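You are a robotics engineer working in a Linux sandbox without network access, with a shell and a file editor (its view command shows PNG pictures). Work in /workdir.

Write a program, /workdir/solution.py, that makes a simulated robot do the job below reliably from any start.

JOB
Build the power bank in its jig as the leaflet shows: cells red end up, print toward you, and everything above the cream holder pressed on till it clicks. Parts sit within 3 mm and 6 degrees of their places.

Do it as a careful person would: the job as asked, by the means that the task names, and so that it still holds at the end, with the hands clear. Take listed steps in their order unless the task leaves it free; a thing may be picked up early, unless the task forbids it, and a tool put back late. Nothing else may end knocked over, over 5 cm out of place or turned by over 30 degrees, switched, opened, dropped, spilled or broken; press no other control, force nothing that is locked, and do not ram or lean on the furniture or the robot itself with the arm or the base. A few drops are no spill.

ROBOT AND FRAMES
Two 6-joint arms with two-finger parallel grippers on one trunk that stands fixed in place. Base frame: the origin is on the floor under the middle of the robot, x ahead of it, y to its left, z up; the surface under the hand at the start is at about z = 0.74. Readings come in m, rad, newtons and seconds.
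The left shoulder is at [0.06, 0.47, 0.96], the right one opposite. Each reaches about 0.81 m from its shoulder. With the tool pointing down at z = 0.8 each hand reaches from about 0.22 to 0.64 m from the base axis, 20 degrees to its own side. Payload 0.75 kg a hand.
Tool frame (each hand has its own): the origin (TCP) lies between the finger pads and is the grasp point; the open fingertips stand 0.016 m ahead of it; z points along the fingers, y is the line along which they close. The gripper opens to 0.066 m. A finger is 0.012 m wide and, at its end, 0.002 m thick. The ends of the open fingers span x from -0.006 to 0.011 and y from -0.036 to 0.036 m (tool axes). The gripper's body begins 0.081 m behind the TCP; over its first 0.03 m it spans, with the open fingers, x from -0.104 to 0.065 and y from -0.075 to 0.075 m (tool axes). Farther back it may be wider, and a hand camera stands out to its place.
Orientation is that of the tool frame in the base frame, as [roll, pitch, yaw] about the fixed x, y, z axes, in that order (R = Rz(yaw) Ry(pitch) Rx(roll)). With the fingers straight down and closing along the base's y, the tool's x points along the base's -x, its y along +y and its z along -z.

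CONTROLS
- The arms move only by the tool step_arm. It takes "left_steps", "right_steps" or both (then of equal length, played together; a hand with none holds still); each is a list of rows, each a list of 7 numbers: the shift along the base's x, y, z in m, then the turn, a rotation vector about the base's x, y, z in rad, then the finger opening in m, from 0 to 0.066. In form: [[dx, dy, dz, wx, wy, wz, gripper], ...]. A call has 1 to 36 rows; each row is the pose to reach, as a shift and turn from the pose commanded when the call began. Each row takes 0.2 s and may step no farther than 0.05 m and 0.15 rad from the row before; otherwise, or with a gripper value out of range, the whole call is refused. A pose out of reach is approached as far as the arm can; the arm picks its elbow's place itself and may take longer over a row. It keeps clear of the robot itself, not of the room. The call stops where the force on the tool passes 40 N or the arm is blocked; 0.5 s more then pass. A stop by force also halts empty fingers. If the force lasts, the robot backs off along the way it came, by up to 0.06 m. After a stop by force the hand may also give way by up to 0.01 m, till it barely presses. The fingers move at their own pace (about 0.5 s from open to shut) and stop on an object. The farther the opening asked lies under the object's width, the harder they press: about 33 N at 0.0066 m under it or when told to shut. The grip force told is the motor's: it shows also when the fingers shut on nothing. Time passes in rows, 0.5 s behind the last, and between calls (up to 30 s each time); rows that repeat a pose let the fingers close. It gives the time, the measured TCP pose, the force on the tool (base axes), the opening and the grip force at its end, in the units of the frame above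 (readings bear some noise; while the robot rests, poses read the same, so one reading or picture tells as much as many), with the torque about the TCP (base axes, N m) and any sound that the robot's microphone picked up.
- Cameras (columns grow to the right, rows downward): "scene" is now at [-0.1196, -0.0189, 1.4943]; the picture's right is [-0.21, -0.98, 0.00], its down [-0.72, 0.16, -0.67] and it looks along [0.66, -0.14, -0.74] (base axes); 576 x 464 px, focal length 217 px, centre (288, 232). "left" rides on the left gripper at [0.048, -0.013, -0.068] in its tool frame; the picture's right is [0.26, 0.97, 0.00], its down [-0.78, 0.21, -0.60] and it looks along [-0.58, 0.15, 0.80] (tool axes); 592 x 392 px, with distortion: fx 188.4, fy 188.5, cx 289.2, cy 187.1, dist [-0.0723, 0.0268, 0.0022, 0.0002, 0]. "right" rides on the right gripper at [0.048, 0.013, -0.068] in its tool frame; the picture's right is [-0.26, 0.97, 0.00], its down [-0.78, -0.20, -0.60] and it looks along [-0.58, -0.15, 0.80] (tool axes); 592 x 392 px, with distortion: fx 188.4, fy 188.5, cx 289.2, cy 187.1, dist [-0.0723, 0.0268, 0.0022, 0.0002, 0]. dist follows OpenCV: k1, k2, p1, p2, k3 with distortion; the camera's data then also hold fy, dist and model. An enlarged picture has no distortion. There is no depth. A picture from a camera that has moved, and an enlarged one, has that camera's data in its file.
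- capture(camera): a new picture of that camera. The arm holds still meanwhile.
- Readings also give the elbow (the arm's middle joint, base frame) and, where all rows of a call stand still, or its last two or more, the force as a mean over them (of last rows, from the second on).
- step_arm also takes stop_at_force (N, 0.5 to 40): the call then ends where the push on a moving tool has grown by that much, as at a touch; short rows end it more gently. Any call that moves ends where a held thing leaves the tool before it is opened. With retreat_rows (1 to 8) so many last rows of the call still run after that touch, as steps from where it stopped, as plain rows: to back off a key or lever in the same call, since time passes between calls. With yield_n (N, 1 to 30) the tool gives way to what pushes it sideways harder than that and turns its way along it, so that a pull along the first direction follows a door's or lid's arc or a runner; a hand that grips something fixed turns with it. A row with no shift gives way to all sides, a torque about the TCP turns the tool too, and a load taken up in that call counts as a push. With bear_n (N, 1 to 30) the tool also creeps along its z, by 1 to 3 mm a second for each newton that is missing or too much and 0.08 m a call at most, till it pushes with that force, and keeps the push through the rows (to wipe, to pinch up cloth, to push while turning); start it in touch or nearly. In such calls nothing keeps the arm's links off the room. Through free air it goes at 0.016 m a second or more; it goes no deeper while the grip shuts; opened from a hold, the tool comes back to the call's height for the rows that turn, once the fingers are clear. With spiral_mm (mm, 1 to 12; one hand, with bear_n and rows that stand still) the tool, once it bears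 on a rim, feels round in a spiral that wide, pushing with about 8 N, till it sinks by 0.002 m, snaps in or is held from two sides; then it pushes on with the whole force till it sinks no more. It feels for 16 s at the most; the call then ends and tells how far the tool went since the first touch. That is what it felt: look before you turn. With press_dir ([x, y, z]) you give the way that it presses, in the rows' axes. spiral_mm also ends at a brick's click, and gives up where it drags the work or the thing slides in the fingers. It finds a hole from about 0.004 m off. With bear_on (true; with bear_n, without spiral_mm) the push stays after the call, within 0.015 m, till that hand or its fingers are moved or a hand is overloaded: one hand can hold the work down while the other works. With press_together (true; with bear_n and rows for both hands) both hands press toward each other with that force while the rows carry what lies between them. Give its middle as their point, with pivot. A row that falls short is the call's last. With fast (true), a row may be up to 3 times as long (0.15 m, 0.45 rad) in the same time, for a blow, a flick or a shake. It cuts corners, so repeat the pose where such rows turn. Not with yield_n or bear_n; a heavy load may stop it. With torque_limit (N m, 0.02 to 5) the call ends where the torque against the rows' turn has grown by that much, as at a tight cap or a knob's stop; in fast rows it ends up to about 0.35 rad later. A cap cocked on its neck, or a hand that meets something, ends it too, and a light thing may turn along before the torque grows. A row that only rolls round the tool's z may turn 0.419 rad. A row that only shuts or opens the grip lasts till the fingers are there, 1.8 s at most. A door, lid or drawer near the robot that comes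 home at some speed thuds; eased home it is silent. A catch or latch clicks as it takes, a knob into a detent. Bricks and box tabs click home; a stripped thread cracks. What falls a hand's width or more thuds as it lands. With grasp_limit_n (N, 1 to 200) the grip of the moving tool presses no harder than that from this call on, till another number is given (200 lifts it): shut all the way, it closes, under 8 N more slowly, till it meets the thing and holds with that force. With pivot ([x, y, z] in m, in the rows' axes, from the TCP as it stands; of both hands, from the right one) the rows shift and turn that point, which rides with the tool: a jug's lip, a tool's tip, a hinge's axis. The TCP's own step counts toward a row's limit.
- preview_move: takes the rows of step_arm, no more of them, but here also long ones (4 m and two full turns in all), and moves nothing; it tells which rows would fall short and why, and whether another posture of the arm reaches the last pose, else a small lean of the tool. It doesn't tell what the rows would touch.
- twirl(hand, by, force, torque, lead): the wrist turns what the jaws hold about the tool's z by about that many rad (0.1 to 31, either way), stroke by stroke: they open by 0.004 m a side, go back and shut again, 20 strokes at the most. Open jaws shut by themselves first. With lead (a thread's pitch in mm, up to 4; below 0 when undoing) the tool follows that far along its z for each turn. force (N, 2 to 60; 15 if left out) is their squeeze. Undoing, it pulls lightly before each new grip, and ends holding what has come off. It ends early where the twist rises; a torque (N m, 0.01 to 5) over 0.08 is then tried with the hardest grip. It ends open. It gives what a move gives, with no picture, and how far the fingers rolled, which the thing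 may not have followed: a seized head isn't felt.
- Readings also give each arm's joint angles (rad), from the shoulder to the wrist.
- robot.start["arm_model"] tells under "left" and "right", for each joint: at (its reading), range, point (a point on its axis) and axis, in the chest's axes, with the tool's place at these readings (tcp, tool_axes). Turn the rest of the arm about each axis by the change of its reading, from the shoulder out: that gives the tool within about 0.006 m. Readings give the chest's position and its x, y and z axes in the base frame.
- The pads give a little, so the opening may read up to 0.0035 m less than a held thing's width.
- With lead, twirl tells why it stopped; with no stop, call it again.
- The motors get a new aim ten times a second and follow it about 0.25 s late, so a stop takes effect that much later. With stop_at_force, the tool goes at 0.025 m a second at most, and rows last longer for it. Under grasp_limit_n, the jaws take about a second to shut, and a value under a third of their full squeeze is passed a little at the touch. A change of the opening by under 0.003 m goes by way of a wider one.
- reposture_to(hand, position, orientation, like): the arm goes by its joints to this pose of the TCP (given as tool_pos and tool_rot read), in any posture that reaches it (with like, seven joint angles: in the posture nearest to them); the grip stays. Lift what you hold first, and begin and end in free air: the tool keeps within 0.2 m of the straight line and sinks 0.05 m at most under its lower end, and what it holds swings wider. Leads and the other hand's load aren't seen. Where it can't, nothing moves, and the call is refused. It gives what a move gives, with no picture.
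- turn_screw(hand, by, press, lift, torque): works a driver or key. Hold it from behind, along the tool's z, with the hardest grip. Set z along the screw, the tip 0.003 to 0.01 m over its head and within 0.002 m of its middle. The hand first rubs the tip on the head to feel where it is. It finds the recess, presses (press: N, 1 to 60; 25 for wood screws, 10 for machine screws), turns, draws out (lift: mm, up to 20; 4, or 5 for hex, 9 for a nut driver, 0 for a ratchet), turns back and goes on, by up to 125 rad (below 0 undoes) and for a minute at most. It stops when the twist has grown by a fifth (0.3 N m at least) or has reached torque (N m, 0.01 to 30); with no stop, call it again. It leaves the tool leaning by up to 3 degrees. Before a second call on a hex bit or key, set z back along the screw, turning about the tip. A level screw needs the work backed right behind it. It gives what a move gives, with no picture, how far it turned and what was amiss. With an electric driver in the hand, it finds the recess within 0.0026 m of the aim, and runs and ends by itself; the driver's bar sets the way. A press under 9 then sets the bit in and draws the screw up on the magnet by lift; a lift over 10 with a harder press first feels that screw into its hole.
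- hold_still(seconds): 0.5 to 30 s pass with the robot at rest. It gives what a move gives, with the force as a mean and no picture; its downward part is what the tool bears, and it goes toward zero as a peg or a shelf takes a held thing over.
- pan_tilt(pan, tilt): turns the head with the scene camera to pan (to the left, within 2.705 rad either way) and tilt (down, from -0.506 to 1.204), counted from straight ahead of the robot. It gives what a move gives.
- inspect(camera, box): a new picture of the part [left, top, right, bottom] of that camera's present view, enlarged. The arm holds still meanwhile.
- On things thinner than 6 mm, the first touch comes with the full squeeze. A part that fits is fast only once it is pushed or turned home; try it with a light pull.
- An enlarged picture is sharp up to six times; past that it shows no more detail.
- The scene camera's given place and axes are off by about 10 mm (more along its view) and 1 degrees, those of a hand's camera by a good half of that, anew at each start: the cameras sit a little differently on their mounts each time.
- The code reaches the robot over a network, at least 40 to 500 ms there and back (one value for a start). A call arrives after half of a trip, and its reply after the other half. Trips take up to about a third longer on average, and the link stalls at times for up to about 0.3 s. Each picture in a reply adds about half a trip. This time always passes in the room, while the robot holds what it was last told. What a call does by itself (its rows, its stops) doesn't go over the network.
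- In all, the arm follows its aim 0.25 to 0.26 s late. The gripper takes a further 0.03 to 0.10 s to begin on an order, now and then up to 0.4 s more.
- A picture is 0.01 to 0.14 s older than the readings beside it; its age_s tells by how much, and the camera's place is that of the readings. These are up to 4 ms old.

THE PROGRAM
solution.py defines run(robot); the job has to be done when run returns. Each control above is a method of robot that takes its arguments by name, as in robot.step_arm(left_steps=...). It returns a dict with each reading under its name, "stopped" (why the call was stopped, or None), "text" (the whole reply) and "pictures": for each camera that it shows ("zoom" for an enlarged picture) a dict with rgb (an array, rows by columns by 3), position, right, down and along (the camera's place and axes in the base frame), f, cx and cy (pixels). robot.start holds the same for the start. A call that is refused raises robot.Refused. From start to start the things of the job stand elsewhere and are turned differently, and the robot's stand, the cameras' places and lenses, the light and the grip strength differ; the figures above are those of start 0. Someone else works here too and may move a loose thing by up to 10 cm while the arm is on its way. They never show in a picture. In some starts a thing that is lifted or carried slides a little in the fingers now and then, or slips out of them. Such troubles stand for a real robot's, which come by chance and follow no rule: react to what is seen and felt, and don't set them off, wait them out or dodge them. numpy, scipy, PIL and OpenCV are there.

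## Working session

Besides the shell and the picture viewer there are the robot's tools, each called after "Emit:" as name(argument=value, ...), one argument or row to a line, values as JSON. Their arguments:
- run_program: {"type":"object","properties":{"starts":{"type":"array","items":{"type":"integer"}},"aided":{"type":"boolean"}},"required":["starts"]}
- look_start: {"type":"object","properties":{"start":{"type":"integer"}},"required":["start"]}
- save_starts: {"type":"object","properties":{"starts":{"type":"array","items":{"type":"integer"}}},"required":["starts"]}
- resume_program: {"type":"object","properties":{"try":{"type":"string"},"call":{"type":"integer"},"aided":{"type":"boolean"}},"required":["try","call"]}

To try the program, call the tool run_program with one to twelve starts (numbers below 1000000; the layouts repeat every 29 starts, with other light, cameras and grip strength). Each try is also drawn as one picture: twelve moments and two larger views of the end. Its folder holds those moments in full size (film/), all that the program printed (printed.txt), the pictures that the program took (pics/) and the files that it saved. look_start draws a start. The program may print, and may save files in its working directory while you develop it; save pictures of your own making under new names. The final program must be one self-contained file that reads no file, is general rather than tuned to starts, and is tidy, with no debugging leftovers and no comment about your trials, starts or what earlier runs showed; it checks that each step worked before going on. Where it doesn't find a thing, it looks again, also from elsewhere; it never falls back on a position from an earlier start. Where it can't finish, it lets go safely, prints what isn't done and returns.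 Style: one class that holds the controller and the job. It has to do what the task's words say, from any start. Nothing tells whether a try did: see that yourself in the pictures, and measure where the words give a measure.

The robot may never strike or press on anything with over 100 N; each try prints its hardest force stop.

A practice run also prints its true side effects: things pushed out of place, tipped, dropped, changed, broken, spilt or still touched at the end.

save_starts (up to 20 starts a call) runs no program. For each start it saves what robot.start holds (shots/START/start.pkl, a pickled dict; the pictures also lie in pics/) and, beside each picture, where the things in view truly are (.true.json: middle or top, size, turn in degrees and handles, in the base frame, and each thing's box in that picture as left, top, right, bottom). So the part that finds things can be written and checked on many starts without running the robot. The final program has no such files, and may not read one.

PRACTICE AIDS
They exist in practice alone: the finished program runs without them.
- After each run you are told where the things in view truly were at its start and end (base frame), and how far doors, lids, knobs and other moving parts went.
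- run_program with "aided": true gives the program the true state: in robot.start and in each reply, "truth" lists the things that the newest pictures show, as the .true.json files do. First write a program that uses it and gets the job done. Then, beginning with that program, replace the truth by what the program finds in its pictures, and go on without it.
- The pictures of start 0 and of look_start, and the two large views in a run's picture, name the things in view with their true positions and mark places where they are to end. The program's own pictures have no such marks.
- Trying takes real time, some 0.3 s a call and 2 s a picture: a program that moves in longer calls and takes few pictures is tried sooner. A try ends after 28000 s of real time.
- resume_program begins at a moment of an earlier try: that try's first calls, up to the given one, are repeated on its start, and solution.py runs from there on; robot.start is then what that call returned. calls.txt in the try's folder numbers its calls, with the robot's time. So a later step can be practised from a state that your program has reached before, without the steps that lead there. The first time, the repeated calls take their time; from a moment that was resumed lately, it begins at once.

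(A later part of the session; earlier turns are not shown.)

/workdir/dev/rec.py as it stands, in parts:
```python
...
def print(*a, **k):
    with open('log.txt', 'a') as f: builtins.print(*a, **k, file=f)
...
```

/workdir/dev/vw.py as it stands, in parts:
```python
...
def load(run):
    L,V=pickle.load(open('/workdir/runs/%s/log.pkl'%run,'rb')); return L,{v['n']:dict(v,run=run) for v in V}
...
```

```bash
cd /workdir/runs; for s in 0 1 5 2 4; do echo "--- $s"; awk '/== holder/,/== rail/' 034_start$s/log.txt | grep -E "peck|sunk|seated|stack|Snag|STOP|in hand|pick" | cut -c1-150; done
```

```text
--- 0
  pick 8.1 left [ 0.5   -0.    12.634] 0.013900000000000001
   473 in hand 0.88/311 [-0.3 -0.2 -0.1] [-5. -0.  2.] sd [0.1 0.1 0.1] [3. 3. 2.]
  pick 3.4 right [-0.    -0.707 12.793] 0.039799999999999995
   489 in hand 0.91/299 [1.1 0.5 0.1] [ -5.   5. -12.] sd [0.1 0.1 0.2] [4. 4. 2.]
   494 stack right 0.00/0 [0. 0. 0.] [0. 0. 0.] sd [1.2 1.2 1.2] [5. 5. 5.]
   peck 499 [0. 0.] 2.2 [-0.6 -0.6 21.7] [-0.5 -0.5  6.5] [ 0. -0.  5.] [-4.1, -4.6, 3.1]
   sunk [-0.7 -0.8 -0.5] [-2. -2.  1.] [-7.1, -8.6, 3.2]
   503 stack right 0.69/361 [0.7 0.  0. ] [0. 0. 0.] sd [0.3 0.2 0.4] [3. 4. 2.]
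   seated 0.91 [-0.   0.3 -0.4  2.3  0.3  1.2]
--- 1
  pick 7.4 left [ 0.259 -0.    12.534] 0.013900000000000001
   419 in hand 0.85/253 [0.5 0.7 0.3] [ 1.  3. -3.] sd [0.1 0.1 0.2] [4. 6. 2.]
  pick 3.3 right [ 0.    -0.707 12.793] 0.039799999999999995
   437 in hand 0.90/306 [-0.   0.  -0.1] [-5.  1.  1.] sd [0.1 0.1 0.2] [4. 4. 2.]
   442 stack right 0.00/0 [0. 0. 0.] [0. 0. 0.] sd [1.2 1.2 1.2] [5. 5. 5.]
   peck 445 [0. 0.] 0.6 [-1.9 -0.3 18.8] [-0.5 -0.5  4.2] [-0. -2.  2.] [-10.3, -9.3, 3.3]
   sunk [1.  0.1 2. ] [ 5.  1. -0.] [-2.2, -1.5, 3.4]
   449 stack right 0.63/367 [-0.1  0.2 -0.2] [-0.  1.  1.] sd [0.3 0.2 0.4] [3. 4. 2.]
   seated 0.91 [-0.4  0.4 -0.2  0.1  2.2  4. ]
--- 5
  pick 7.0 left [-0.   0.  12.5] 0.013900000000000001
   425 in hand 0.89/269 [-0.4  0.2 -0.4] [-0.  1. -0.] sd [0.1 0.1 0.2] [5. 4. 2.]
  STOPPED 426 stopped (left hand): the held thing left the tool; the commanded pose is now the measured one
Snag: the holder slipped out of the fingers.
  pick 6.9 left [-0.   0.  12.5] 0.013900000000000001
   448 in hand 0.89/267 [ 0.6 -0.1 -0.5] [14.  0.  1.] sd [0.1 0.1 0.2] [5. 3. 2.]
  pick 3.4 right [ 0.    -0.707 12.793] 0.039799999999999995
   464 in hand 0.90/301 [-0.  -0.4 -0. ] [ 0.  1. -1.] sd [0.1 0.1 0.2] [3. 4. 2.]
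   470 stack right 0.00/0 [0. 0. 0.] [0. 0. 0.] sd [1.2 1.2 1.2] [5. 5. 5.]
   peck 475 [0. 0.] 3.8 [-4.4 -0.7 13.6] [ 1.4 -0.4  9. ] [7. 4. 1.] [-10.9, -7.8, 4.3]
   sunk [ 0.5 -0.5 -0.2] [1. 2. 1.] [-5.8, -4.9, 2.5]
   479 stack right 0.68/353 [ 0.4 -0.1 -0.5] [-1.  1.  1.] sd [0.2 0.3 0.3] [4. 4. 2.]
   seated 0.92 [-0.1  0.2 -0.3  2.4 -1.1  2.6]
--- 2
  pick 6.9 left [ 0.  -0.  12.5] 0.013900000000000001
   424 in hand 0.92/274 [-0.2 -0.2 -0.1] [-8. -1. -1.] sd [0.1 0.1 0.2] [5. 3. 2.]
  pick 3.4 right [-0.    -0.707 12.793] 0.039799999999999995
   440 in hand 0.90/304 [ 0.8 -0.4  0.9] [ 1. -2.  0.] sd [0.1 0.1 0.3] [3. 5. 2.]
   445 stack right 0.00/0 [0. 0. 0.] [0. 0. 0.] sd [1.2 1.2 1.2] [5. 5. 5.]
   peck 447 [0. 0.] 0.6 [-1.6  0.1 17.2] [ 2.4  1.7 11.2] [ 8. 10.  5.] [-11.1, -10.9, 4.8]
   449 stack right 0.00/0 [0. 0. 0.] [0. 0. 0.] sd [1.2 1.2 1.2] [5. 5. 5.]
   peck 454 [ 0.  -0.2] 2.5 [-3.7 -0.1 16.7] [0.9 1.3 7.9] [4. 5. 1.] [-13.8, -12.2, 2.8]
   sunk [2.8 0.6 9.2] [17.  8. -1.] [-13.8, -11.0, 9.1]
   peck 458 [ 0.  -0.2] 0.7 [-1.8 -0.  17. ] [ 2.3 -0.2 12.1] [12.  6.  5.] [-10.1, -10.5, 4.8]
   465 stack right 0.70/54 [-0.3 -0.3  0. ] [3. 1. 2.] sd [0.3 0.1 1. ] [3. 4. 3.]
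   466 stack left 0.63/196 [-1.   0.5 -1.3] [ 3. -1.  0.] sd [0.6 0.2 0.5] [3. 4. 2.]
   peck 468 [ 0.  -0.5] 0.7 [-1.4 -0.8 17.5] [ 3.   0.3 13.5] [14.  9.  4.] [-9.4, -10.7, 6.1]
   peck 471 [ 0. -1.] 0.6 [-1.4 -1.1 17.5] [ 2.6 -0.1 13.6] [13.  7.  5.] [-9.4, -10.3, 5.8]
   peck 475 [0.  0.2] 0.9 [-2.2 -0.2 17.8] [ 3.1 -0.1 12.9] [ 9.  6. -2.] [-11.2, -11.1, 5.0]
   477 stack right 0.65/40 [ 0.5 -0.1  0.3] [-3.  0. -3.] sd [0.3 0.1 1.1] [3. 5. 2.]
   478 stack left 0.56/109 [-0.8 -0.7  0.9] [ 3. -1. -3.] sd [0.6 0.2 0.6] [3. 3. 2.]
   peck 480 [ 0.2 -1.5] 0.7 [-1.3 -1.6 17.4] [ 2.3  0.2 12.6] [9. 8. 3.] [-6.5, -6.6, 3.9]
   peck 484 [0.  0.5] 0.9 [-2.3  0.2 18.1] [ 3.2  0.5 13.1] [13.  5. -0.] [-10.9, -10.5, 4.1]
   peck 488 [-0.5  1.5] 0.9 [-2.   1.  18.7] [ 1.7  1.3 12.8] [10.  8.  2.] [-8.9, -10.0, 5.9]
   490 stack right 0.99/11 [0.  2.4 0. ] [ 1.  0. -1.] sd [1.2 0.2 1.2] [5. 5. 4.]
   491 stack left 0.66/109 [ 0.9 -0.1 -0.3] [-0.  0.  4.] sd [0.4 0.2 0.5] [3. 5. 2.]
   peck 496 [ 0.5 -1.5] 0.5 [-1.6 -1.8 18.5] [ 3.  -0.9 14.7] [15. 10.  6.] [-10.3, -9.0, 6.2]
   peck 500 [-0.5  1.8] 1.0 [-2.6  1.3 17.5] [ 2.7  2.6 13.4] [14.  8.  3.] [-10.1, -9.9, 5.3]
   peck 505 [ 0.5 -2. ] 0.3 [-1.3 -2.  17.9] [ 5.1 -1.2 15.3] [18. 11.  2.] [-5.6, -4.1, 5.8]
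Snag: the holder does not enter its seat.
  pick 3.5 right [ 0.    -0.707 12.793] 0.039799999999999995
   536 in hand 0.92/299 [ 0.  -0.2 -0.1] [-1.  0.  4.] sd [0.1 0.1 0.2] [3. 5. 2.]
   541 stack right 0.00/0 [0. 0. 0.] [0. 0. 0.] sd [1.2 1.2 1.2] [5. 5. 5.]
   peck 543 [0. 0.] 1.0 [-2.2 -0.4 17.1] [0.3 0.8 4.7] [0. 4. 3.] [-12.0, -10.5, 1.3]
   sunk [ 1.1  1.1 -0.2] [ 3.  1. -0.] [-10.6, -10.0, 3.8]
   547 stack right 0.69/379 [-0.3 -0.2 -0.2] [ 4.  1. -1.] sd [0.2 0.2 0.4] [3. 4. 2.]
   seated 0.93 [-0.5  0.4 -0.3 -2.3 -1.4  0.8]
--- 4
  pick 6.8 left [-0.   0.  12.5] 0.013900000000000001
   470 in hand 0.91/265 [-0.1 -0.4 -1.1] [-19.  -2.  -1.] sd [0.1 0.1 0.2] [5. 3. 2.]
  pick 3.3 right [-0.    -0.707 12.793] 0.039799999999999995
   487 in hand 0.92/308 [ 1.2 -0.4  0.4] [ 3. -2. 10.] sd [0.1 0.1 0.2] [3. 5. 2.]
   492 stack right 0.00/0 [0. 0. 0.] [0. 0. 0.] sd [1.2 1.2 1.2] [5. 5. 5.]
   peck 495 [0. 0.] 0.7 [-1.5  0.4 18.1] [ 1.7  0.3 11.6] [9. 6. 1.] [-9.4, -7.9, 5.1]
   497 stack right 0.00/0 [0. 0. 0.] [0. 0. 0.] sd [1.2 1.2 1.2] [5. 5. 5.]
   peck 499 [ 0.  -0.2] 0.8 [-1.3 -0.5 17.2] [1.4 1.3 8.2] [3. 7. 3.] [-11.7, -10.1, 4.3]
   sunk [2.5 1.  8.4] [14.  5.  1.] [-7.4, -4.2, 7.5]
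   peck 505 [ 0.2 -0.5] 0.6 [-1.7 -0.6 18.3] [0.4 0.1 7.5] [2. 3. 1.] [-12.2, -11.5, 2.3]
   sunk [2.5 1.  8.2] [13.  9. -0.] [-10.1, -7.7, 7.6]
   513 stack right 0.00/0 [0. 0. 0.] [0. 0. 0.] sd [1.2 1.2 1.2] [5. 5. 5.]
   514 stack left 0.70/170 [-1.3  1.3 -0.3] [4. 1. 3.] sd [0.4 0.2 0.4] [3. 3. 2.]
   peck 519 [ 0.2 -0.8] 1.1 [-1.3 -0.1 16.4] [ 2.6 -0.5 12.9] [14.  7.  4.] [-10.7, -9.1, 5.1]
   peck 525 [ 0.2 -1. ] 1.5 [-0.9 -0.2 19.3] [0.3 0.3 8. ] [1. 4. 1.] [-8.2, -7.5, 1.5]
   sunk [1.8 0.4 8. ] [10.  9. -3.] [-6.9, -6.3, 5.8]
   peck 532 [ 0.2 -1. ] 2.4 [-2.1  0.7 16.1] [ 2.5  0.9 12.8] [11.  4.  6.] [-8.8, -7.8, 4.7]
   534 stack right 0.95/17 [ 0.3 -0.6  0. ] [4. 0. 1.] sd [1.1 0.1 1.2] [4. 5. 2.]
   535 stack left 0.70/166 [-0.1 -0.3  0.3] [ 3.  0. -1.] sd [0.4 0.2 0.4] [3. 3. 2.]
   peck 540 [ 0.2 -1. ] 0.7 [-1.6 -0.8 18. ] [ 1.8  0.1 12.4] [9. 8. 2.] [-10.0, -8.9, 4.0]
   peck 546 [ 0.2 -1.2] 0.8 [-1.6 -1.2 20.1] [ 2.  -1.  13.2] [12.  9.  1.] [-7.9, -8.6, 4.7]
   peck 552 [-0.2  1.5] 1.4 [-1.2  1.9 17.8] [ 2.2  2.1 12.8] [12.  8. -1.] [-6.3, -7.1, 4.9]
   554 stack right 0.00/0 [0. 0. 0.] [0. 0. 0.] sd [1.2 1.2 1.2] [5. 5. 5.]
   555 stack left 0.77/112 [ 0.  -0.2 -0. ] [ 1. -3. -2.] sd [0.3 0.2 0.4] [3. 4. 2.]
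   peck 558 [ 0.  -1.5] 0.9 [-2.3 -1.4 16.3] [ 3.5 -0.9 12.5] [13. 10.  1.] [-1.3, -0.9, 3.7]
   peck 561 [-0.2  1.2] 0.8 [-2.1  1.7 17.2] [ 2.6  1.6 13.6] [12.  4.  1.] [-8.3, -8.5, 6.8]
   peck 567 [ 0.2 -2. ] 0.9 [-2.2 -2.1 18.1] [ 2.2 -0.2 13.5] [12.  8.  2.] [-9.7, -8.9, 5.2]
Snag: the holder does not enter its seat.
  pick 3.3 right [ 0.    -0.707 12.793] 0.039799999999999995
   599 in hand 0.92/319 [ 0.7 -0.3  0.8] [11.  0. -6.] sd [0.1 0.1 0.2] [3. 5. 2.]
   604 stack right 0.00/0 [0. 0. 0.] [0. 0. 0.] sd [1.2 1.2 1.2] [5. 5. 5.]
   peck 609 [0. 0.] 1.2 [-1.3  0.3 20. ] [ 2.7  1.6 11.3] [9. 7. 3.] [-7.2, -6.2, 4.0]
   611 stack right 0.00/0 [0. 0. 0.] [0. 0. 0.] sd [1.2 1.2 1.2] [5. 5. 5.]
   peck 616 [ 0.  -0.2] 1.0 [-2.1  0.4 17.6] [ 1.7  0.  11.4] [14.  2.  5.] [-9.3, -8.8, 5.0]
   peck 622 [ 0.  -0.5] 2.2 [-3.3 -0.4 15.3] [0.2 0.2 8. ] [6. 5. 2.] [-10.3, -10.1, 2.2]
   sunk [-0.4  1.1 -0.4] [-4.  6. -6.] [-8.6, -8.0, 2.6]
   626 stack right 0.68/356 [-1.  -0.5 -1. ] [ 0. -0.  1.] sd [0.2 0.2 0.3] [3. 4. 2.]
   seated 0.91 [ 0.4 -0.3 -0.  -0.8  1.1 -2.8]
```

```bash
cd /workdir/runs; for s in 0 1 2 5 7 4; do echo "--- $s"; awk '/== rail/,0' 034_start$s/log.txt | grep -E "==|peck|sunk|seated|Snag|STOP|pick|move|press|F |SOUND|opening" | cut -c1-130; done
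```

```text
--- 0
== rail [ 0. 22. 57.] call 503 real 1110
  pick 15.0 left [ 0.  -2.  16.7] 0.0088
   opening 7.4 for 8.8
  move left pass 14.3
REFUSED reposture_to it found no way there; nothing moved
   opening 11.3 for 12.0
  move right seat 11.9
   peck 550 [0. 0.] 1.7 [-1.1  0.8 13.3] [0.7 0.9 1.9] [6. 6. 0.] [-10.9, -6.8, 2.9]
   sunk [1.5 0.1 1.8] [ 8.  6. -2.] [-6.1, -4.7, 2.5]
   seated 0.81 [  0.1   0.1   1.4   7.    1.8 -20.5]
   press tilt 41 roll 0 touch [-1.1  0.4  0.4]
  SOUND 561 heard snap
    F 3 [-1.2  0.4 -0.1] [-3.0, -2.3, 8.5]
   seated 0.85 [  0.1   0.1   0.2  -6.9  -3.1 -14.9]
== rail [  0. -22.  57.] call 564 real 1220
  pick 20.5 left [-42.586  -0.     16.586] 0.012
   opening 0.0 for 12.0
Snag: the fingers missed the rail.
REFUSED reposture_to it found no way there; nothing moved
  pick 38.7 left [-43.004  -0.174  16.275] 0.012
Snag: the rail is not where it was.
  pick 59.3 left [-11.496   1.087  15.807] 0.0088
   opening 6.6 for 7.0
REFUSED reposture_to it found no way there; nothing moved
REFUSED reposture_to it found no way there; nothing moved
  pick 47.9 left [-11.748  -0.322  16.254] 0.0088
Snag: the rail lay too far off and has been drawn nearer.
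  pick 10.7 left [-40.     -1.732  16.7  ] 0.0088
   opening 7.3 for 8.8
  move left pass 7.4
   opening 11.0 for 12.0
  move right seat 2.4
  SOUND 685 heard snap
   peck 685 [0. 0.] 1.3 [-1.2 -0.4 11.8] [-0.1 -0.3  0.9] [-4.  7. -1.] [4.0, 0.9, 8.0]
   seated 0.92 [ 0.3 -0.   0.  -1.  -0.6  0.4]
--- 1
== rail [ 0. 22. 57.] call 449 real 1083
  pick 12.2 left [ 1.414 -0.    16.086] 0.012
   opening 10.9 for 12.0
  move left pass 12.1
REFUSED reposture_to it found no way there; nothing moved
   opening 11.3 for 12.0
  move right seat 10.3
   peck 493 [0. 0.] 1.0 [-2.2 -0.1  8.4] [ 1.1 -0.4  1.2] [ 2.  7. -1.] [-13.0, -5.5, 2.9]
   sunk [ 1.9 -0.1  0. ] [-1. 10. -0.] [12.8, 2.8, 3.5]
   seated 0.87 [  0.1  -0.1   1.2  -1.8   1.1 -18.4]
  SOUND 505 heard snap
   press tilt 41 roll 0 touch [-0.2  1.2 -0. ]
   seated 0.82 [ -0.2   0.4   0.2 -10.3  -2.9   0.4]
== rail [  0. -22.  57.] call 508 real 1202
  pick 13.3 right [40.482 -1.932 16.7  ] 0.0088
   opening 7.5 for 8.8
  move right pass 9.1
REFUSED reposture_to it found no way there; nothing moved
REFUSED reposture_to it found no way there; nothing moved
REFUSED reposture_to it found no way there; nothing moved
   opening 8.0 for 8.8
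  move left pass 5.9
   opening 11.2 for 12.0
  move right seat 2.7
   peck 570 [0. 0.] 0.9 [-2.   0.5 12.5] [ 0.9 -0.2  1. ] [ 3.  5. -2.] [-15.7, -6.2, 2.7]
   sunk [ 0.9 -0.1  0.9] [ 2.  5. -3.] [-10.3, -5.1, 2.8]
   seated 0.82 [ 0.   0.1  1.2 -1.   4.1 -1.9]
  SOUND 583 heard snap
   press tilt 33 roll 0 touch [-0.2  1.9 -0.2]
   seated 0.86 [  0.2   0.3   0.3   8.9  -2.7 -16.4]
--- 2
== rail [ 0. 22. 57.] call 547 real 1323
  pick 16.1 left [-41.   -2.   16.7] 0.0088
   opening 7.3 for 8.8
  move left pass 14.0
   opening 11.3 for 12.0
  move right seat 10.9
   peck 587 [0. 0.] 0.7 [-2.3  0.2 11. ] [ 1.1 -0.8  1.6] [ 4.  4. -2.] [-12.8, -5.4, 2.8]
   sunk [ 1.8 -0.7  1.5] [ 5.  8. -5.] [13.6, 5.2, 4.3]
   seated 0.85 [ 0.  -0.1  1.3 -5.4  1.4 -2.2]
   press tilt 41 roll 0 touch [-1.4  1.7  0.1]
  SOUND 600 heard snap
    F 3 [-1.5  2.4 -0.4] [8.5, 6.8, 8.0]
   seated 0.87 [ -0.1   0.1   0.2 -10.4  -3.  -20.2]
== rail [  0. -22.  57.] call 603 real 1450
  pick 17.3 left [39.586 -1.414 16.7  ] 0.0088
   opening 7.5 for 8.8
  move left pass 7.4
   opening 10.9 for 12.0
  move right seat 2.9
  SOUND 641 heard snap
   peck 641 [0. 0.] 0.8 [-2.2  0.3 11.4] [0.3 0.3 1.1] [-2.  4.  2.] [-6.7, -5.9, 7.7]
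   seated 0.93 [ 0.2  0.  -0.  -8.8 -0.6 -1.7]
--- 5
== rail [ 0. 22. 57.] call 479 real 1105
  pick 16.6 left [ 1.414 -0.    16.086] 0.012
   opening 10.8 for 12.0
  move left pass 16.5
   opening 11.3 for 12.0
  move right seat 11.2
   peck 523 [0. 0.] 1.6 [-1.1 -0.3 14.5] [ 1.3 -0.8  2.3] [ 5.  6. -2.] [-0.8, -2.0, 6.0]
   sunk [ 1.4 -0.5  2.4] [ 3.  5. -1.] [-12.8, -7.4, 3.3]
   seated 0.86 [ -0.3   0.2   1.4   8.1   8.7 -20.6]
   press tilt 49 roll 0 touch [-1.3  1.6  2.3]
  SOUND 534 heard snap
    F 3 [-1.8  0.9  1.2] [-2.7, -0.9, 6.5]
   seated 0.81 [ -0.    0.2   0.3  -5.6  -1.3 -15.6]
== rail [  0. -22.  57.] call 537 real 1210
  pick 15.0 left [-1.426  0.086 16.673] 0.0088
   opening 7.4 for 8.8
  move left pass 7.6
   opening 11.0 for 12.0
  move right seat 3.2
  SOUND 580 heard snap
   peck 580 [0. 0.] 2.1 [-3.4 -0.4 11.4] [ 0.1 -0.8  1.1] [ 7.  4. -0.] [-2.9, -4.2, 5.2]
   seated 0.93 [  0.1   0.2   0.1 -10.2   3.  -11.4]
--- 7
== rail [ 0. 22. 57.] call 642 real 1358
  pick 15.7 left [-24.586  -0.     16.086] 0.012
   opening 11.0 for 12.0
  move left pass 14.0
REFUSED reposture_to it found no way there; nothing moved
   opening 11.2 for 12.0
  move right seat 9.2
   peck 687 [0. 0.] 2.2 [-2.6  1.3  8.5] [ 1.8 -0.6  4.4] [10.  8. -4.] [-5.9, -3.3, 4.7]
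   peck 692 [-0.2 -0.2] 1.0 [-2.4 -0.8 12.5] [ 1.8 -0.9  2.7] [ 1.  9. -6.] [-8.9, -4.5, 2.5]
   sunk [ 2.1 -0.8  2.8] [9. 9. 3.] [-4.0, -2.6, 4.1]
   seated 0.89 [ -0.    0.1   0.9 -16.9   1.7 -16.5]
   press tilt 41 roll 0 touch [-1.2  0.6  0.5]
  SOUND 704 heard snap
    F 3 [-0.9  0.5 -1. ] [-0.1, -0.1, 7.5]
   seated 0.86 [  0.1  -0.5  -0.5   6.8  -1.2 -27.2]
== rail [  0. -22.  57.] call 707 real 1498
  pick 8.3 left [-41.   -2.   16.7] 0.0088
   opening 7.9 for 8.8
  move left pass 7.4
REFUSED reposture_to it found no way there; nothing moved
REFUSED reposture_to it found no way there; nothing moved
REFUSED reposture_to it found no way there; nothing moved
   opening 11.5 for 12.0
  move right seat 3.2
  SOUND 750 heard snap
   peck 750 [0. 0.] 0.6 [-1.5 -0.  10.3] [ 1.  -0.9  1.8] [ 4.  4. -2.] [4.0, -0.5, 7.2]
   seated 0.93 [ 0.3  0.2  0.3 -9.9  0.8 -8. ]
--- 4
== rail [ 0. 22. 57.] call 626 real 1411
  pick 31.2 left [-1.434  0.084 16.629] 0.0088
   opening 7.4 for 8.8
  move left pass 13.4
   opening 11.0 for 12.0
  move right seat 8.4
   peck 677 [0. 0.] 2.8 [ 0.1 -0.2 15.3] [ 0.9 -0.2  1. ] [ 4.  6. -2.] [-13.1, -7.0, 4.2]
   sunk [ 2.5 -0.1  0.6] [ 6. 10. -7.] [10.8, 3.2, 6.9]
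   seated 0.31 [0.  0.  0.3 0.  0.  0. ]
   seated 0.29 [0.  0.  0.3 0.  0.  0. ]
Snag: the rail is not in its seat.
  pick 20.6 right [-40.482  -1.932  16.7  ] 0.0088
   opening 7.4 for 8.8
  move right pass 16.4
   opening 7.4 for 8.8
  move left pass 13.4
   opening 11.1 for 12.0
  move right seat 9.4
   peck 760 [0. 0.] 7.8 [ 2.1 -3.3 20.4] [ 12.9 -11.   15.2] [ 43.  29. -27.] [16.9, 4.6, 10.5]
Snag: the way leads out of reach.
  pick 15.1 left [41.  -2.  16.7] 0.0088
   opening 7.5 for 8.8
  move left pass 13.8
   opening 11.2 for 12.0
  move right seat 8.5
   peck 819 [0. 0.] 1.0 [-1.2 -0.  11.8] [1.6 0.  0.7] [ 9. 13. -6.] [4.9, 1.3, 6.3]
   sunk [ 1.3 -0.3  1.8] [4. 5. 0.] [-15.6, -7.2, 2.2]
   seated 0.89 [-0.1  0.4  2.  12.6 -7.1  1.3]
   press tilt 33 roll 0 touch [1.3 0.6 1.1]
  SOUND 836 heard snap
    F 3 [ 1.5  0.6 -0.4] [-5.0, -4.1, 6.0]
   seated 0.79 [  0.2  -0.    0.1 -14.2  -1.2  17.4]
```

```bash
cd /workdir/dev; cat lk.py | head -40; ls ../runs/034_start7 | head -5; ./py lk.py 034_start7 3 1 497 501 518 519 533 534
```

```text
"""lk.py run cols scale n n n : views with the believed things drawn in"""
from vw import *
import os
run,cols,sc=sys.argv[1],int(sys.argv[2]),float(sys.argv[3]); L,V=load(run); ims=[]; ns=sorted(V)
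for a in sys.argv[4:]:
    plain=a.endswith('p'); n=int(a.rstrip('p')); n=min(ns,key=lambda k:abs(k-n)); p=view(V[n]); nxt=[k for k in ns if k>n]
    job=job_from('%s/state_%04d.pkl'%(run,n))
    im=draw(p,*([] if plain else [(t.part.shape,t.pose) for t in job.things]),gamma=.75,scale=sc); cv2.putText(im,'%d %s'%(n,V[n]['arm']),(4,16),0,.55,(0,255,255),1); ims.append(im)
tile(ims,cols,'/workdir/pics/a.png')
calls.txt
film
film.png
log.pkl
log.txt
```

View /workdir/pics/a.png

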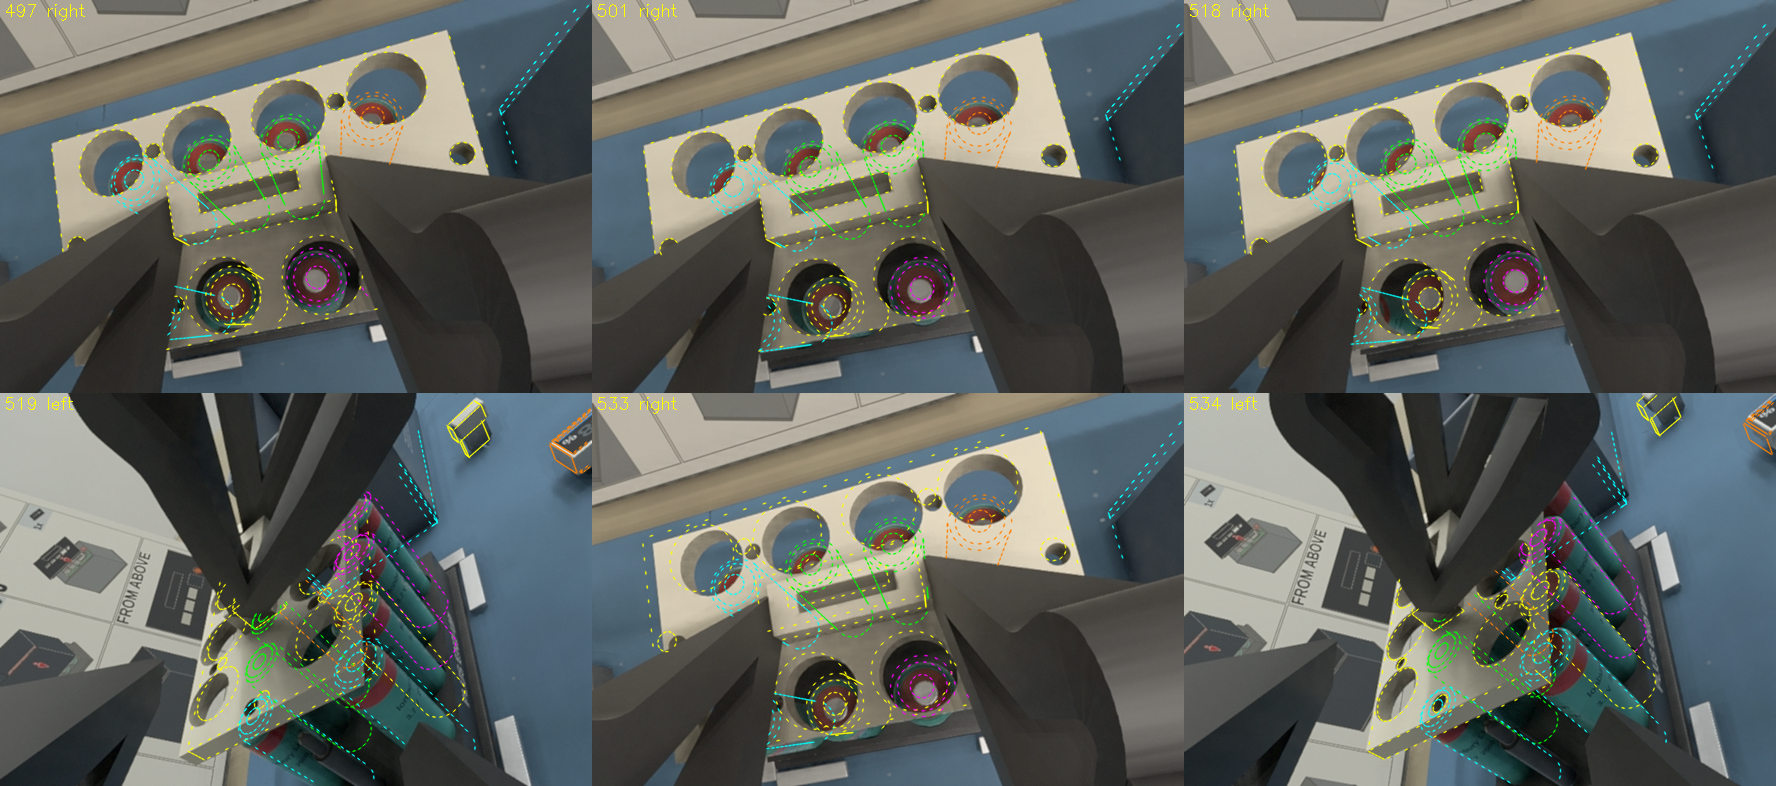

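```bash
cd /workdir/dev; cat > tr.py <<'EOF'
"""tr.py run name n0 n1 : truth of things named so, in the station frame"""
import pickle,sys,numpy as np
L,V=pickle.load(open('/workdir/runs/%s/log.pkl'%sys.argv[1],'rb'))
last=None
for e in L:
    if int(sys.argv[3])<=e['n']<=int(sys.argv[4]) and 'truth' in e:
        T=e['truth']
        if sys.argv[2]=='raw': print(e['n'],e['call'],T); break
        s=[(t.get('middle') or t.get('top'),t.get('turn_deg',t.get('turn'))) for t in T if sys.argv[2] in t['name']]
        if s!=last: print(e['n'],e['call'],s)
        last=s
EOF
./py tr.py 034_start7 raw 497 500 | cut -c1-1500
```

```text
497 inspect [{'name': 'teal battery cell', 'centre': [0.646, -0.051, 0.784], 'size': [0.018, 0.018, 0.065], 'yaw': -134.0, 'tilt': 0, 'foot_top_z': [0.752, 0.817]}, {'name': 'teal battery cell', 'centre': [0.646, -0.077, 0.784], 'size': [0.018, 0.018, 0.065], 'yaw': 14.0, 'tilt': 0, 'foot_top_z': [0.752, 0.817]}, {'name': 'teal battery cell', 'centre': [0.602, -0.025, 0.784], 'size': [0.018, 0.018, 0.065], 'yaw': 9.0, 'tilt': 0, 'foot_top_z': [0.752, 0.817]}, {'name': 'teal battery cell', 'centre': [0.646, -0.025, 0.784], 'size': [0.018, 0.018, 0.065], 'yaw': 122.0, 'tilt': 0, 'foot_top_z': [0.752, 0.817]}, {'name': 'teal battery cell', 'centre': [0.645, -0.103, 0.784], 'size': [0.018, 0.018, 0.065], 'yaw': 94.0, 'tilt': 0, 'foot_top_z': [0.752, 0.817]}, {'name': 'teal battery cell', 'centre': [0.602, -0.103, 0.784], 'size': [0.018, 0.018, 0.065], 'yaw': 159.0, 'tilt': 0, 'foot_top_z': [0.752, 0.817]}, {'name': 'teal battery cell', 'centre': [0.602, -0.051, 0.784], 'size': [0.018, 0.018, 0.065], 'yaw': -123.0, 'tilt': 0, 'foot_top_z': [0.752, 0.817]}, {'name': 'teal battery cell', 'centre': [0.602, -0.077, 0.784], 'size': [0.018, 0.018, 0.065], 'yaw':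 -166.0, 'tilt': 0, 'foot_top_z': [0.752, 0.817]}, {'name': 'cream cell holder', 'centre': [0.623, -0.067, 0.837], 'size': [0.114, 0.066, 0.017], 'yaw': 90.0, 'tilt': 1, 'foot_top_z': [0.828, 0.847]}, {'name': 'red contact rail', 'centre': [0.416, 0.043, 0.754], 'size': [0.1, 0.012, 0.021], 'yaw': 72.0, 'tilt': 90, 'foot_top_z': 
```

```bash
cd /workdir/dev; cat > tr.py <<'EOF'
"""tr.py run name n0 n1 : truth of things named so (mm, X = -y - 65, Y = x - 622.5, z-748)"""
import pickle,sys,numpy as np
L,V=pickle.load(open('/workdir/runs/%s/log.pkl'%sys.argv[1],'rb'))
last=None
for e in L:
    if int(sys.argv[3])<=e['n']<=int(sys.argv[4]) and 'truth' in e:
        s=' | '.join('%g %g %g y%g t%g'%(round(-t['centre'][1]*1e3-65),round(t['centre'][0]*1e3-623),round(t['centre'][2]*1e3-748),t['yaw'],t['tilt']) for t in e['truth'] if any(k in t['name'] for k in sys.argv[2].split(',')))
        if s!=last: print(e['n'],e['call'][:7],s)
        last=s
EOF
./py tr.py 034_start7 holder 495 568 | awk '{printf "%s;  ", $0} NR%3==0{print ""}'; echo; ./py tr.py 034_start7 "battery" 497 525 | cut -c1-220
```

```text
495 repostu 0 1 98 y90 t0;  496 step_ar 2 0 90 y90 t1;  497 inspect 2 0 89 y90 t1;  
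498 step_ar 2 0 83 y90 t1;  499 step_ar -2 3 77 y90 t0;  500 step_ar -1 3 86 y90 t0;  
502 step_ar 1 -1 82 y90 t0;  503 step_ar 0 0 88 y90 t0;  504 step_ar 1 -2 81 y90 t0;  
505 step_ar 0 -2 81 y90 t1;  506 step_ar -3 1 77 y90 t1;  507 step_ar -3 2 88 y90 t0;  
508 step_ar 1 -2 82 y90 t0;  509 step_ar 1 0 84 y90 t0;  510 step_ar -1 1 74 y90 t0;  
511 step_ar -3 3 75 y90 t1;  512 step_ar -1 1 87 y90 t0;  513 repostu -2 0 88 y90 t0;  
515 repostu -3 0 89 y90 t0;  516 repostu -3 0 90 y90 t0;  520 step_ar 1 1 82 y90 t0;  
522 step_ar 0 2 75 y90 t0;  523 step_ar 0 3 85 y90 t0;  524 step_ar 3 0 80 y90 t0;  
525 step_ar -1 4 78 y90 t1;  526 step_ar 0 4 80 y90 t1;  527 step_ar 3 0 80 y90 t0;  
528 step_ar 2 2 84 y90 t0;  529 step_ar 2 1 84 y90 t0;  530 step_ar 3 0 80 y90 t0;  
531 step_ar -1 5 78 y90 t1;  532 step_ar -1 5 85 y90 t0;  535 step_ar -1 -2 83 y90 t0;  
537 step_ar -1 -3 83 y90 t0;  539 step_ar -3 2 78 y90 t1;  540 step_ar -4 1 87 y90 t1;  
541 step_ar -2 -2 84 y91 t0;  542 step_ar 0 -3 82 y90 t0;  543 step_ar -1 -2 83 y90 t0;  
544 step_ar 0 -2 85 y90 t0;  545 step_ar -3 2 78 y90 t1;  546 step_ar -3 2 88 y90 t0;  
547 step_ar -1 0 84 y90 t1;  548 step_ar -1 0 84 y90 t0;  549 step_ar 0 -1 84 y90 t0;  
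550 step_ar 3 -3 78 y90 t0;  551 step_ar -2 3 78 y91 t1;  552 step_ar -2 4 89 y90 t0;  
555 step_ar 1 0 84 y90 t0;  556 step_ar 4 -1 83 y90 t0;  557 step_ar 3 0 84 y90 t0;  
559 step_ar 0 3 78 y90 t1;  560 step_ar 0 3 86 y90 t0;  561 step_ar 1 -1 83 y90 t0;  
562 step_ar 1 -2 82 y90 t0;  563 step_ar 0 -2 82 y91 t0;  564 step_ar -1 -1 85 y90 t0;  
565 step_ar -3 2 78 y90 t1;  566 step_ar -3 2 85 y90 t0;  567 step_ar -2 -1 83 y90 t0;  
568 step_ar -4 2 78 y90 t1;  
497 inspect -14 23 36 y-134 t0 | 12 23 36 y14 t0 | -40 -21 36 y9 t0 | -40 23 36 y122 t0 | 38 22 36 y94 t0 | 38 -21 36 y159 t0 | -14 -21 36 y-123 t0 | 12 -21 36 y-166 t0
499 step_ar -14 23 36 y-134 t0 | 12 23 36 y14 t0 | -40 -21 36 y9 t0 | -42 24 37 y122 t4 | 38 23 37 y94 t1 | 38 -20 37 y159 t0 | -14 -21 36 y-123 t0 | 12 -21 37 y-166 t1
500 step_ar -14 23 36 y-134 t0 | 12 23 36 y14 t0 | -40 -21 36 y9 t0 | -40 23 36 y123 t0 | 38 22 36 y94 t0 | 38 -21 36 y159 t0 | -14 -21 36 y-123 t0 | 12 -21 36 y-166 t0
506 step_ar -14 23 36 y-134 t0 | 12 23 36 y14 t0 | -41 -20 37 y9 t3 | -40 23 36 y123 t0 | 38 23 37 y94 t1 | 38 -21 36 y159 t0 | -14 -21 36 y-123 t0 | 12 -21 37 y-166 t1
507 step_ar -14 23 36 y-134 t0 | 12 23 36 y14 t0 | -40 -21 36 y9 t0 | -40 23 36 y123 t0 | 38 22 36 y94 t0 | 38 -21 36 y159 t0 | -14 -21 36 y-123 t0 | 12 -21 36 y-166 t0
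511 step_ar -14 24 37 y-134 t1 | 12 24 37 y14 t1 | -40 -21 37 y9 t2 | -40 23 37 y123 t1 | 38 23 37 y94 t2 | 37 -20 37 y159 t1 | -15 -20 37 y-123 t1 | 12 -21 37 y-166 t1
512 step_ar -14 23 36 y-134 t0 | 12 23 36 y14 t0 | -40 -21 36 y9 t0 | -40 23 36 y123 t0 | 38 22 36 y94 t0 | 38 -21 36 y159 t0 | -14 -21 36 y-123 t0 | 12 -21 36 y-166 t0
522 step_ar -14 23 36 y-134 t0 | 12 23 36 y14 t0 | -40 -21 37 y9 t0 | -40 23 37 y123 t0 | 38 23 37 y94 t1 | 38 -21 37 y159 t1 | -14 -21 37 y-123 t0 | 12 -21 37 y-166 t1
523 step_ar -14 23 36 y-134 t0 | 12 23 36 y14 t0 | -40 -21 36 y9 t0 | -40 23 36 y123 t0 | 38 22 36 y94 t0 | 38 -21 36 y159 t0 | -14 -21 36 y-123 t0 | 12 -21 36 y-166 t0
525 step_ar -14 23 36 y-134 t0 | 12 23 36 y14 t0 | -40 -21 36 y9 t0 | -40 23 36 y123 t0 | 38 22 36 y94 t0 | 37 -20 37 y157 t4 | -14 -21 36 y-123 t0 | 12 -21 36 y-166 t0
```

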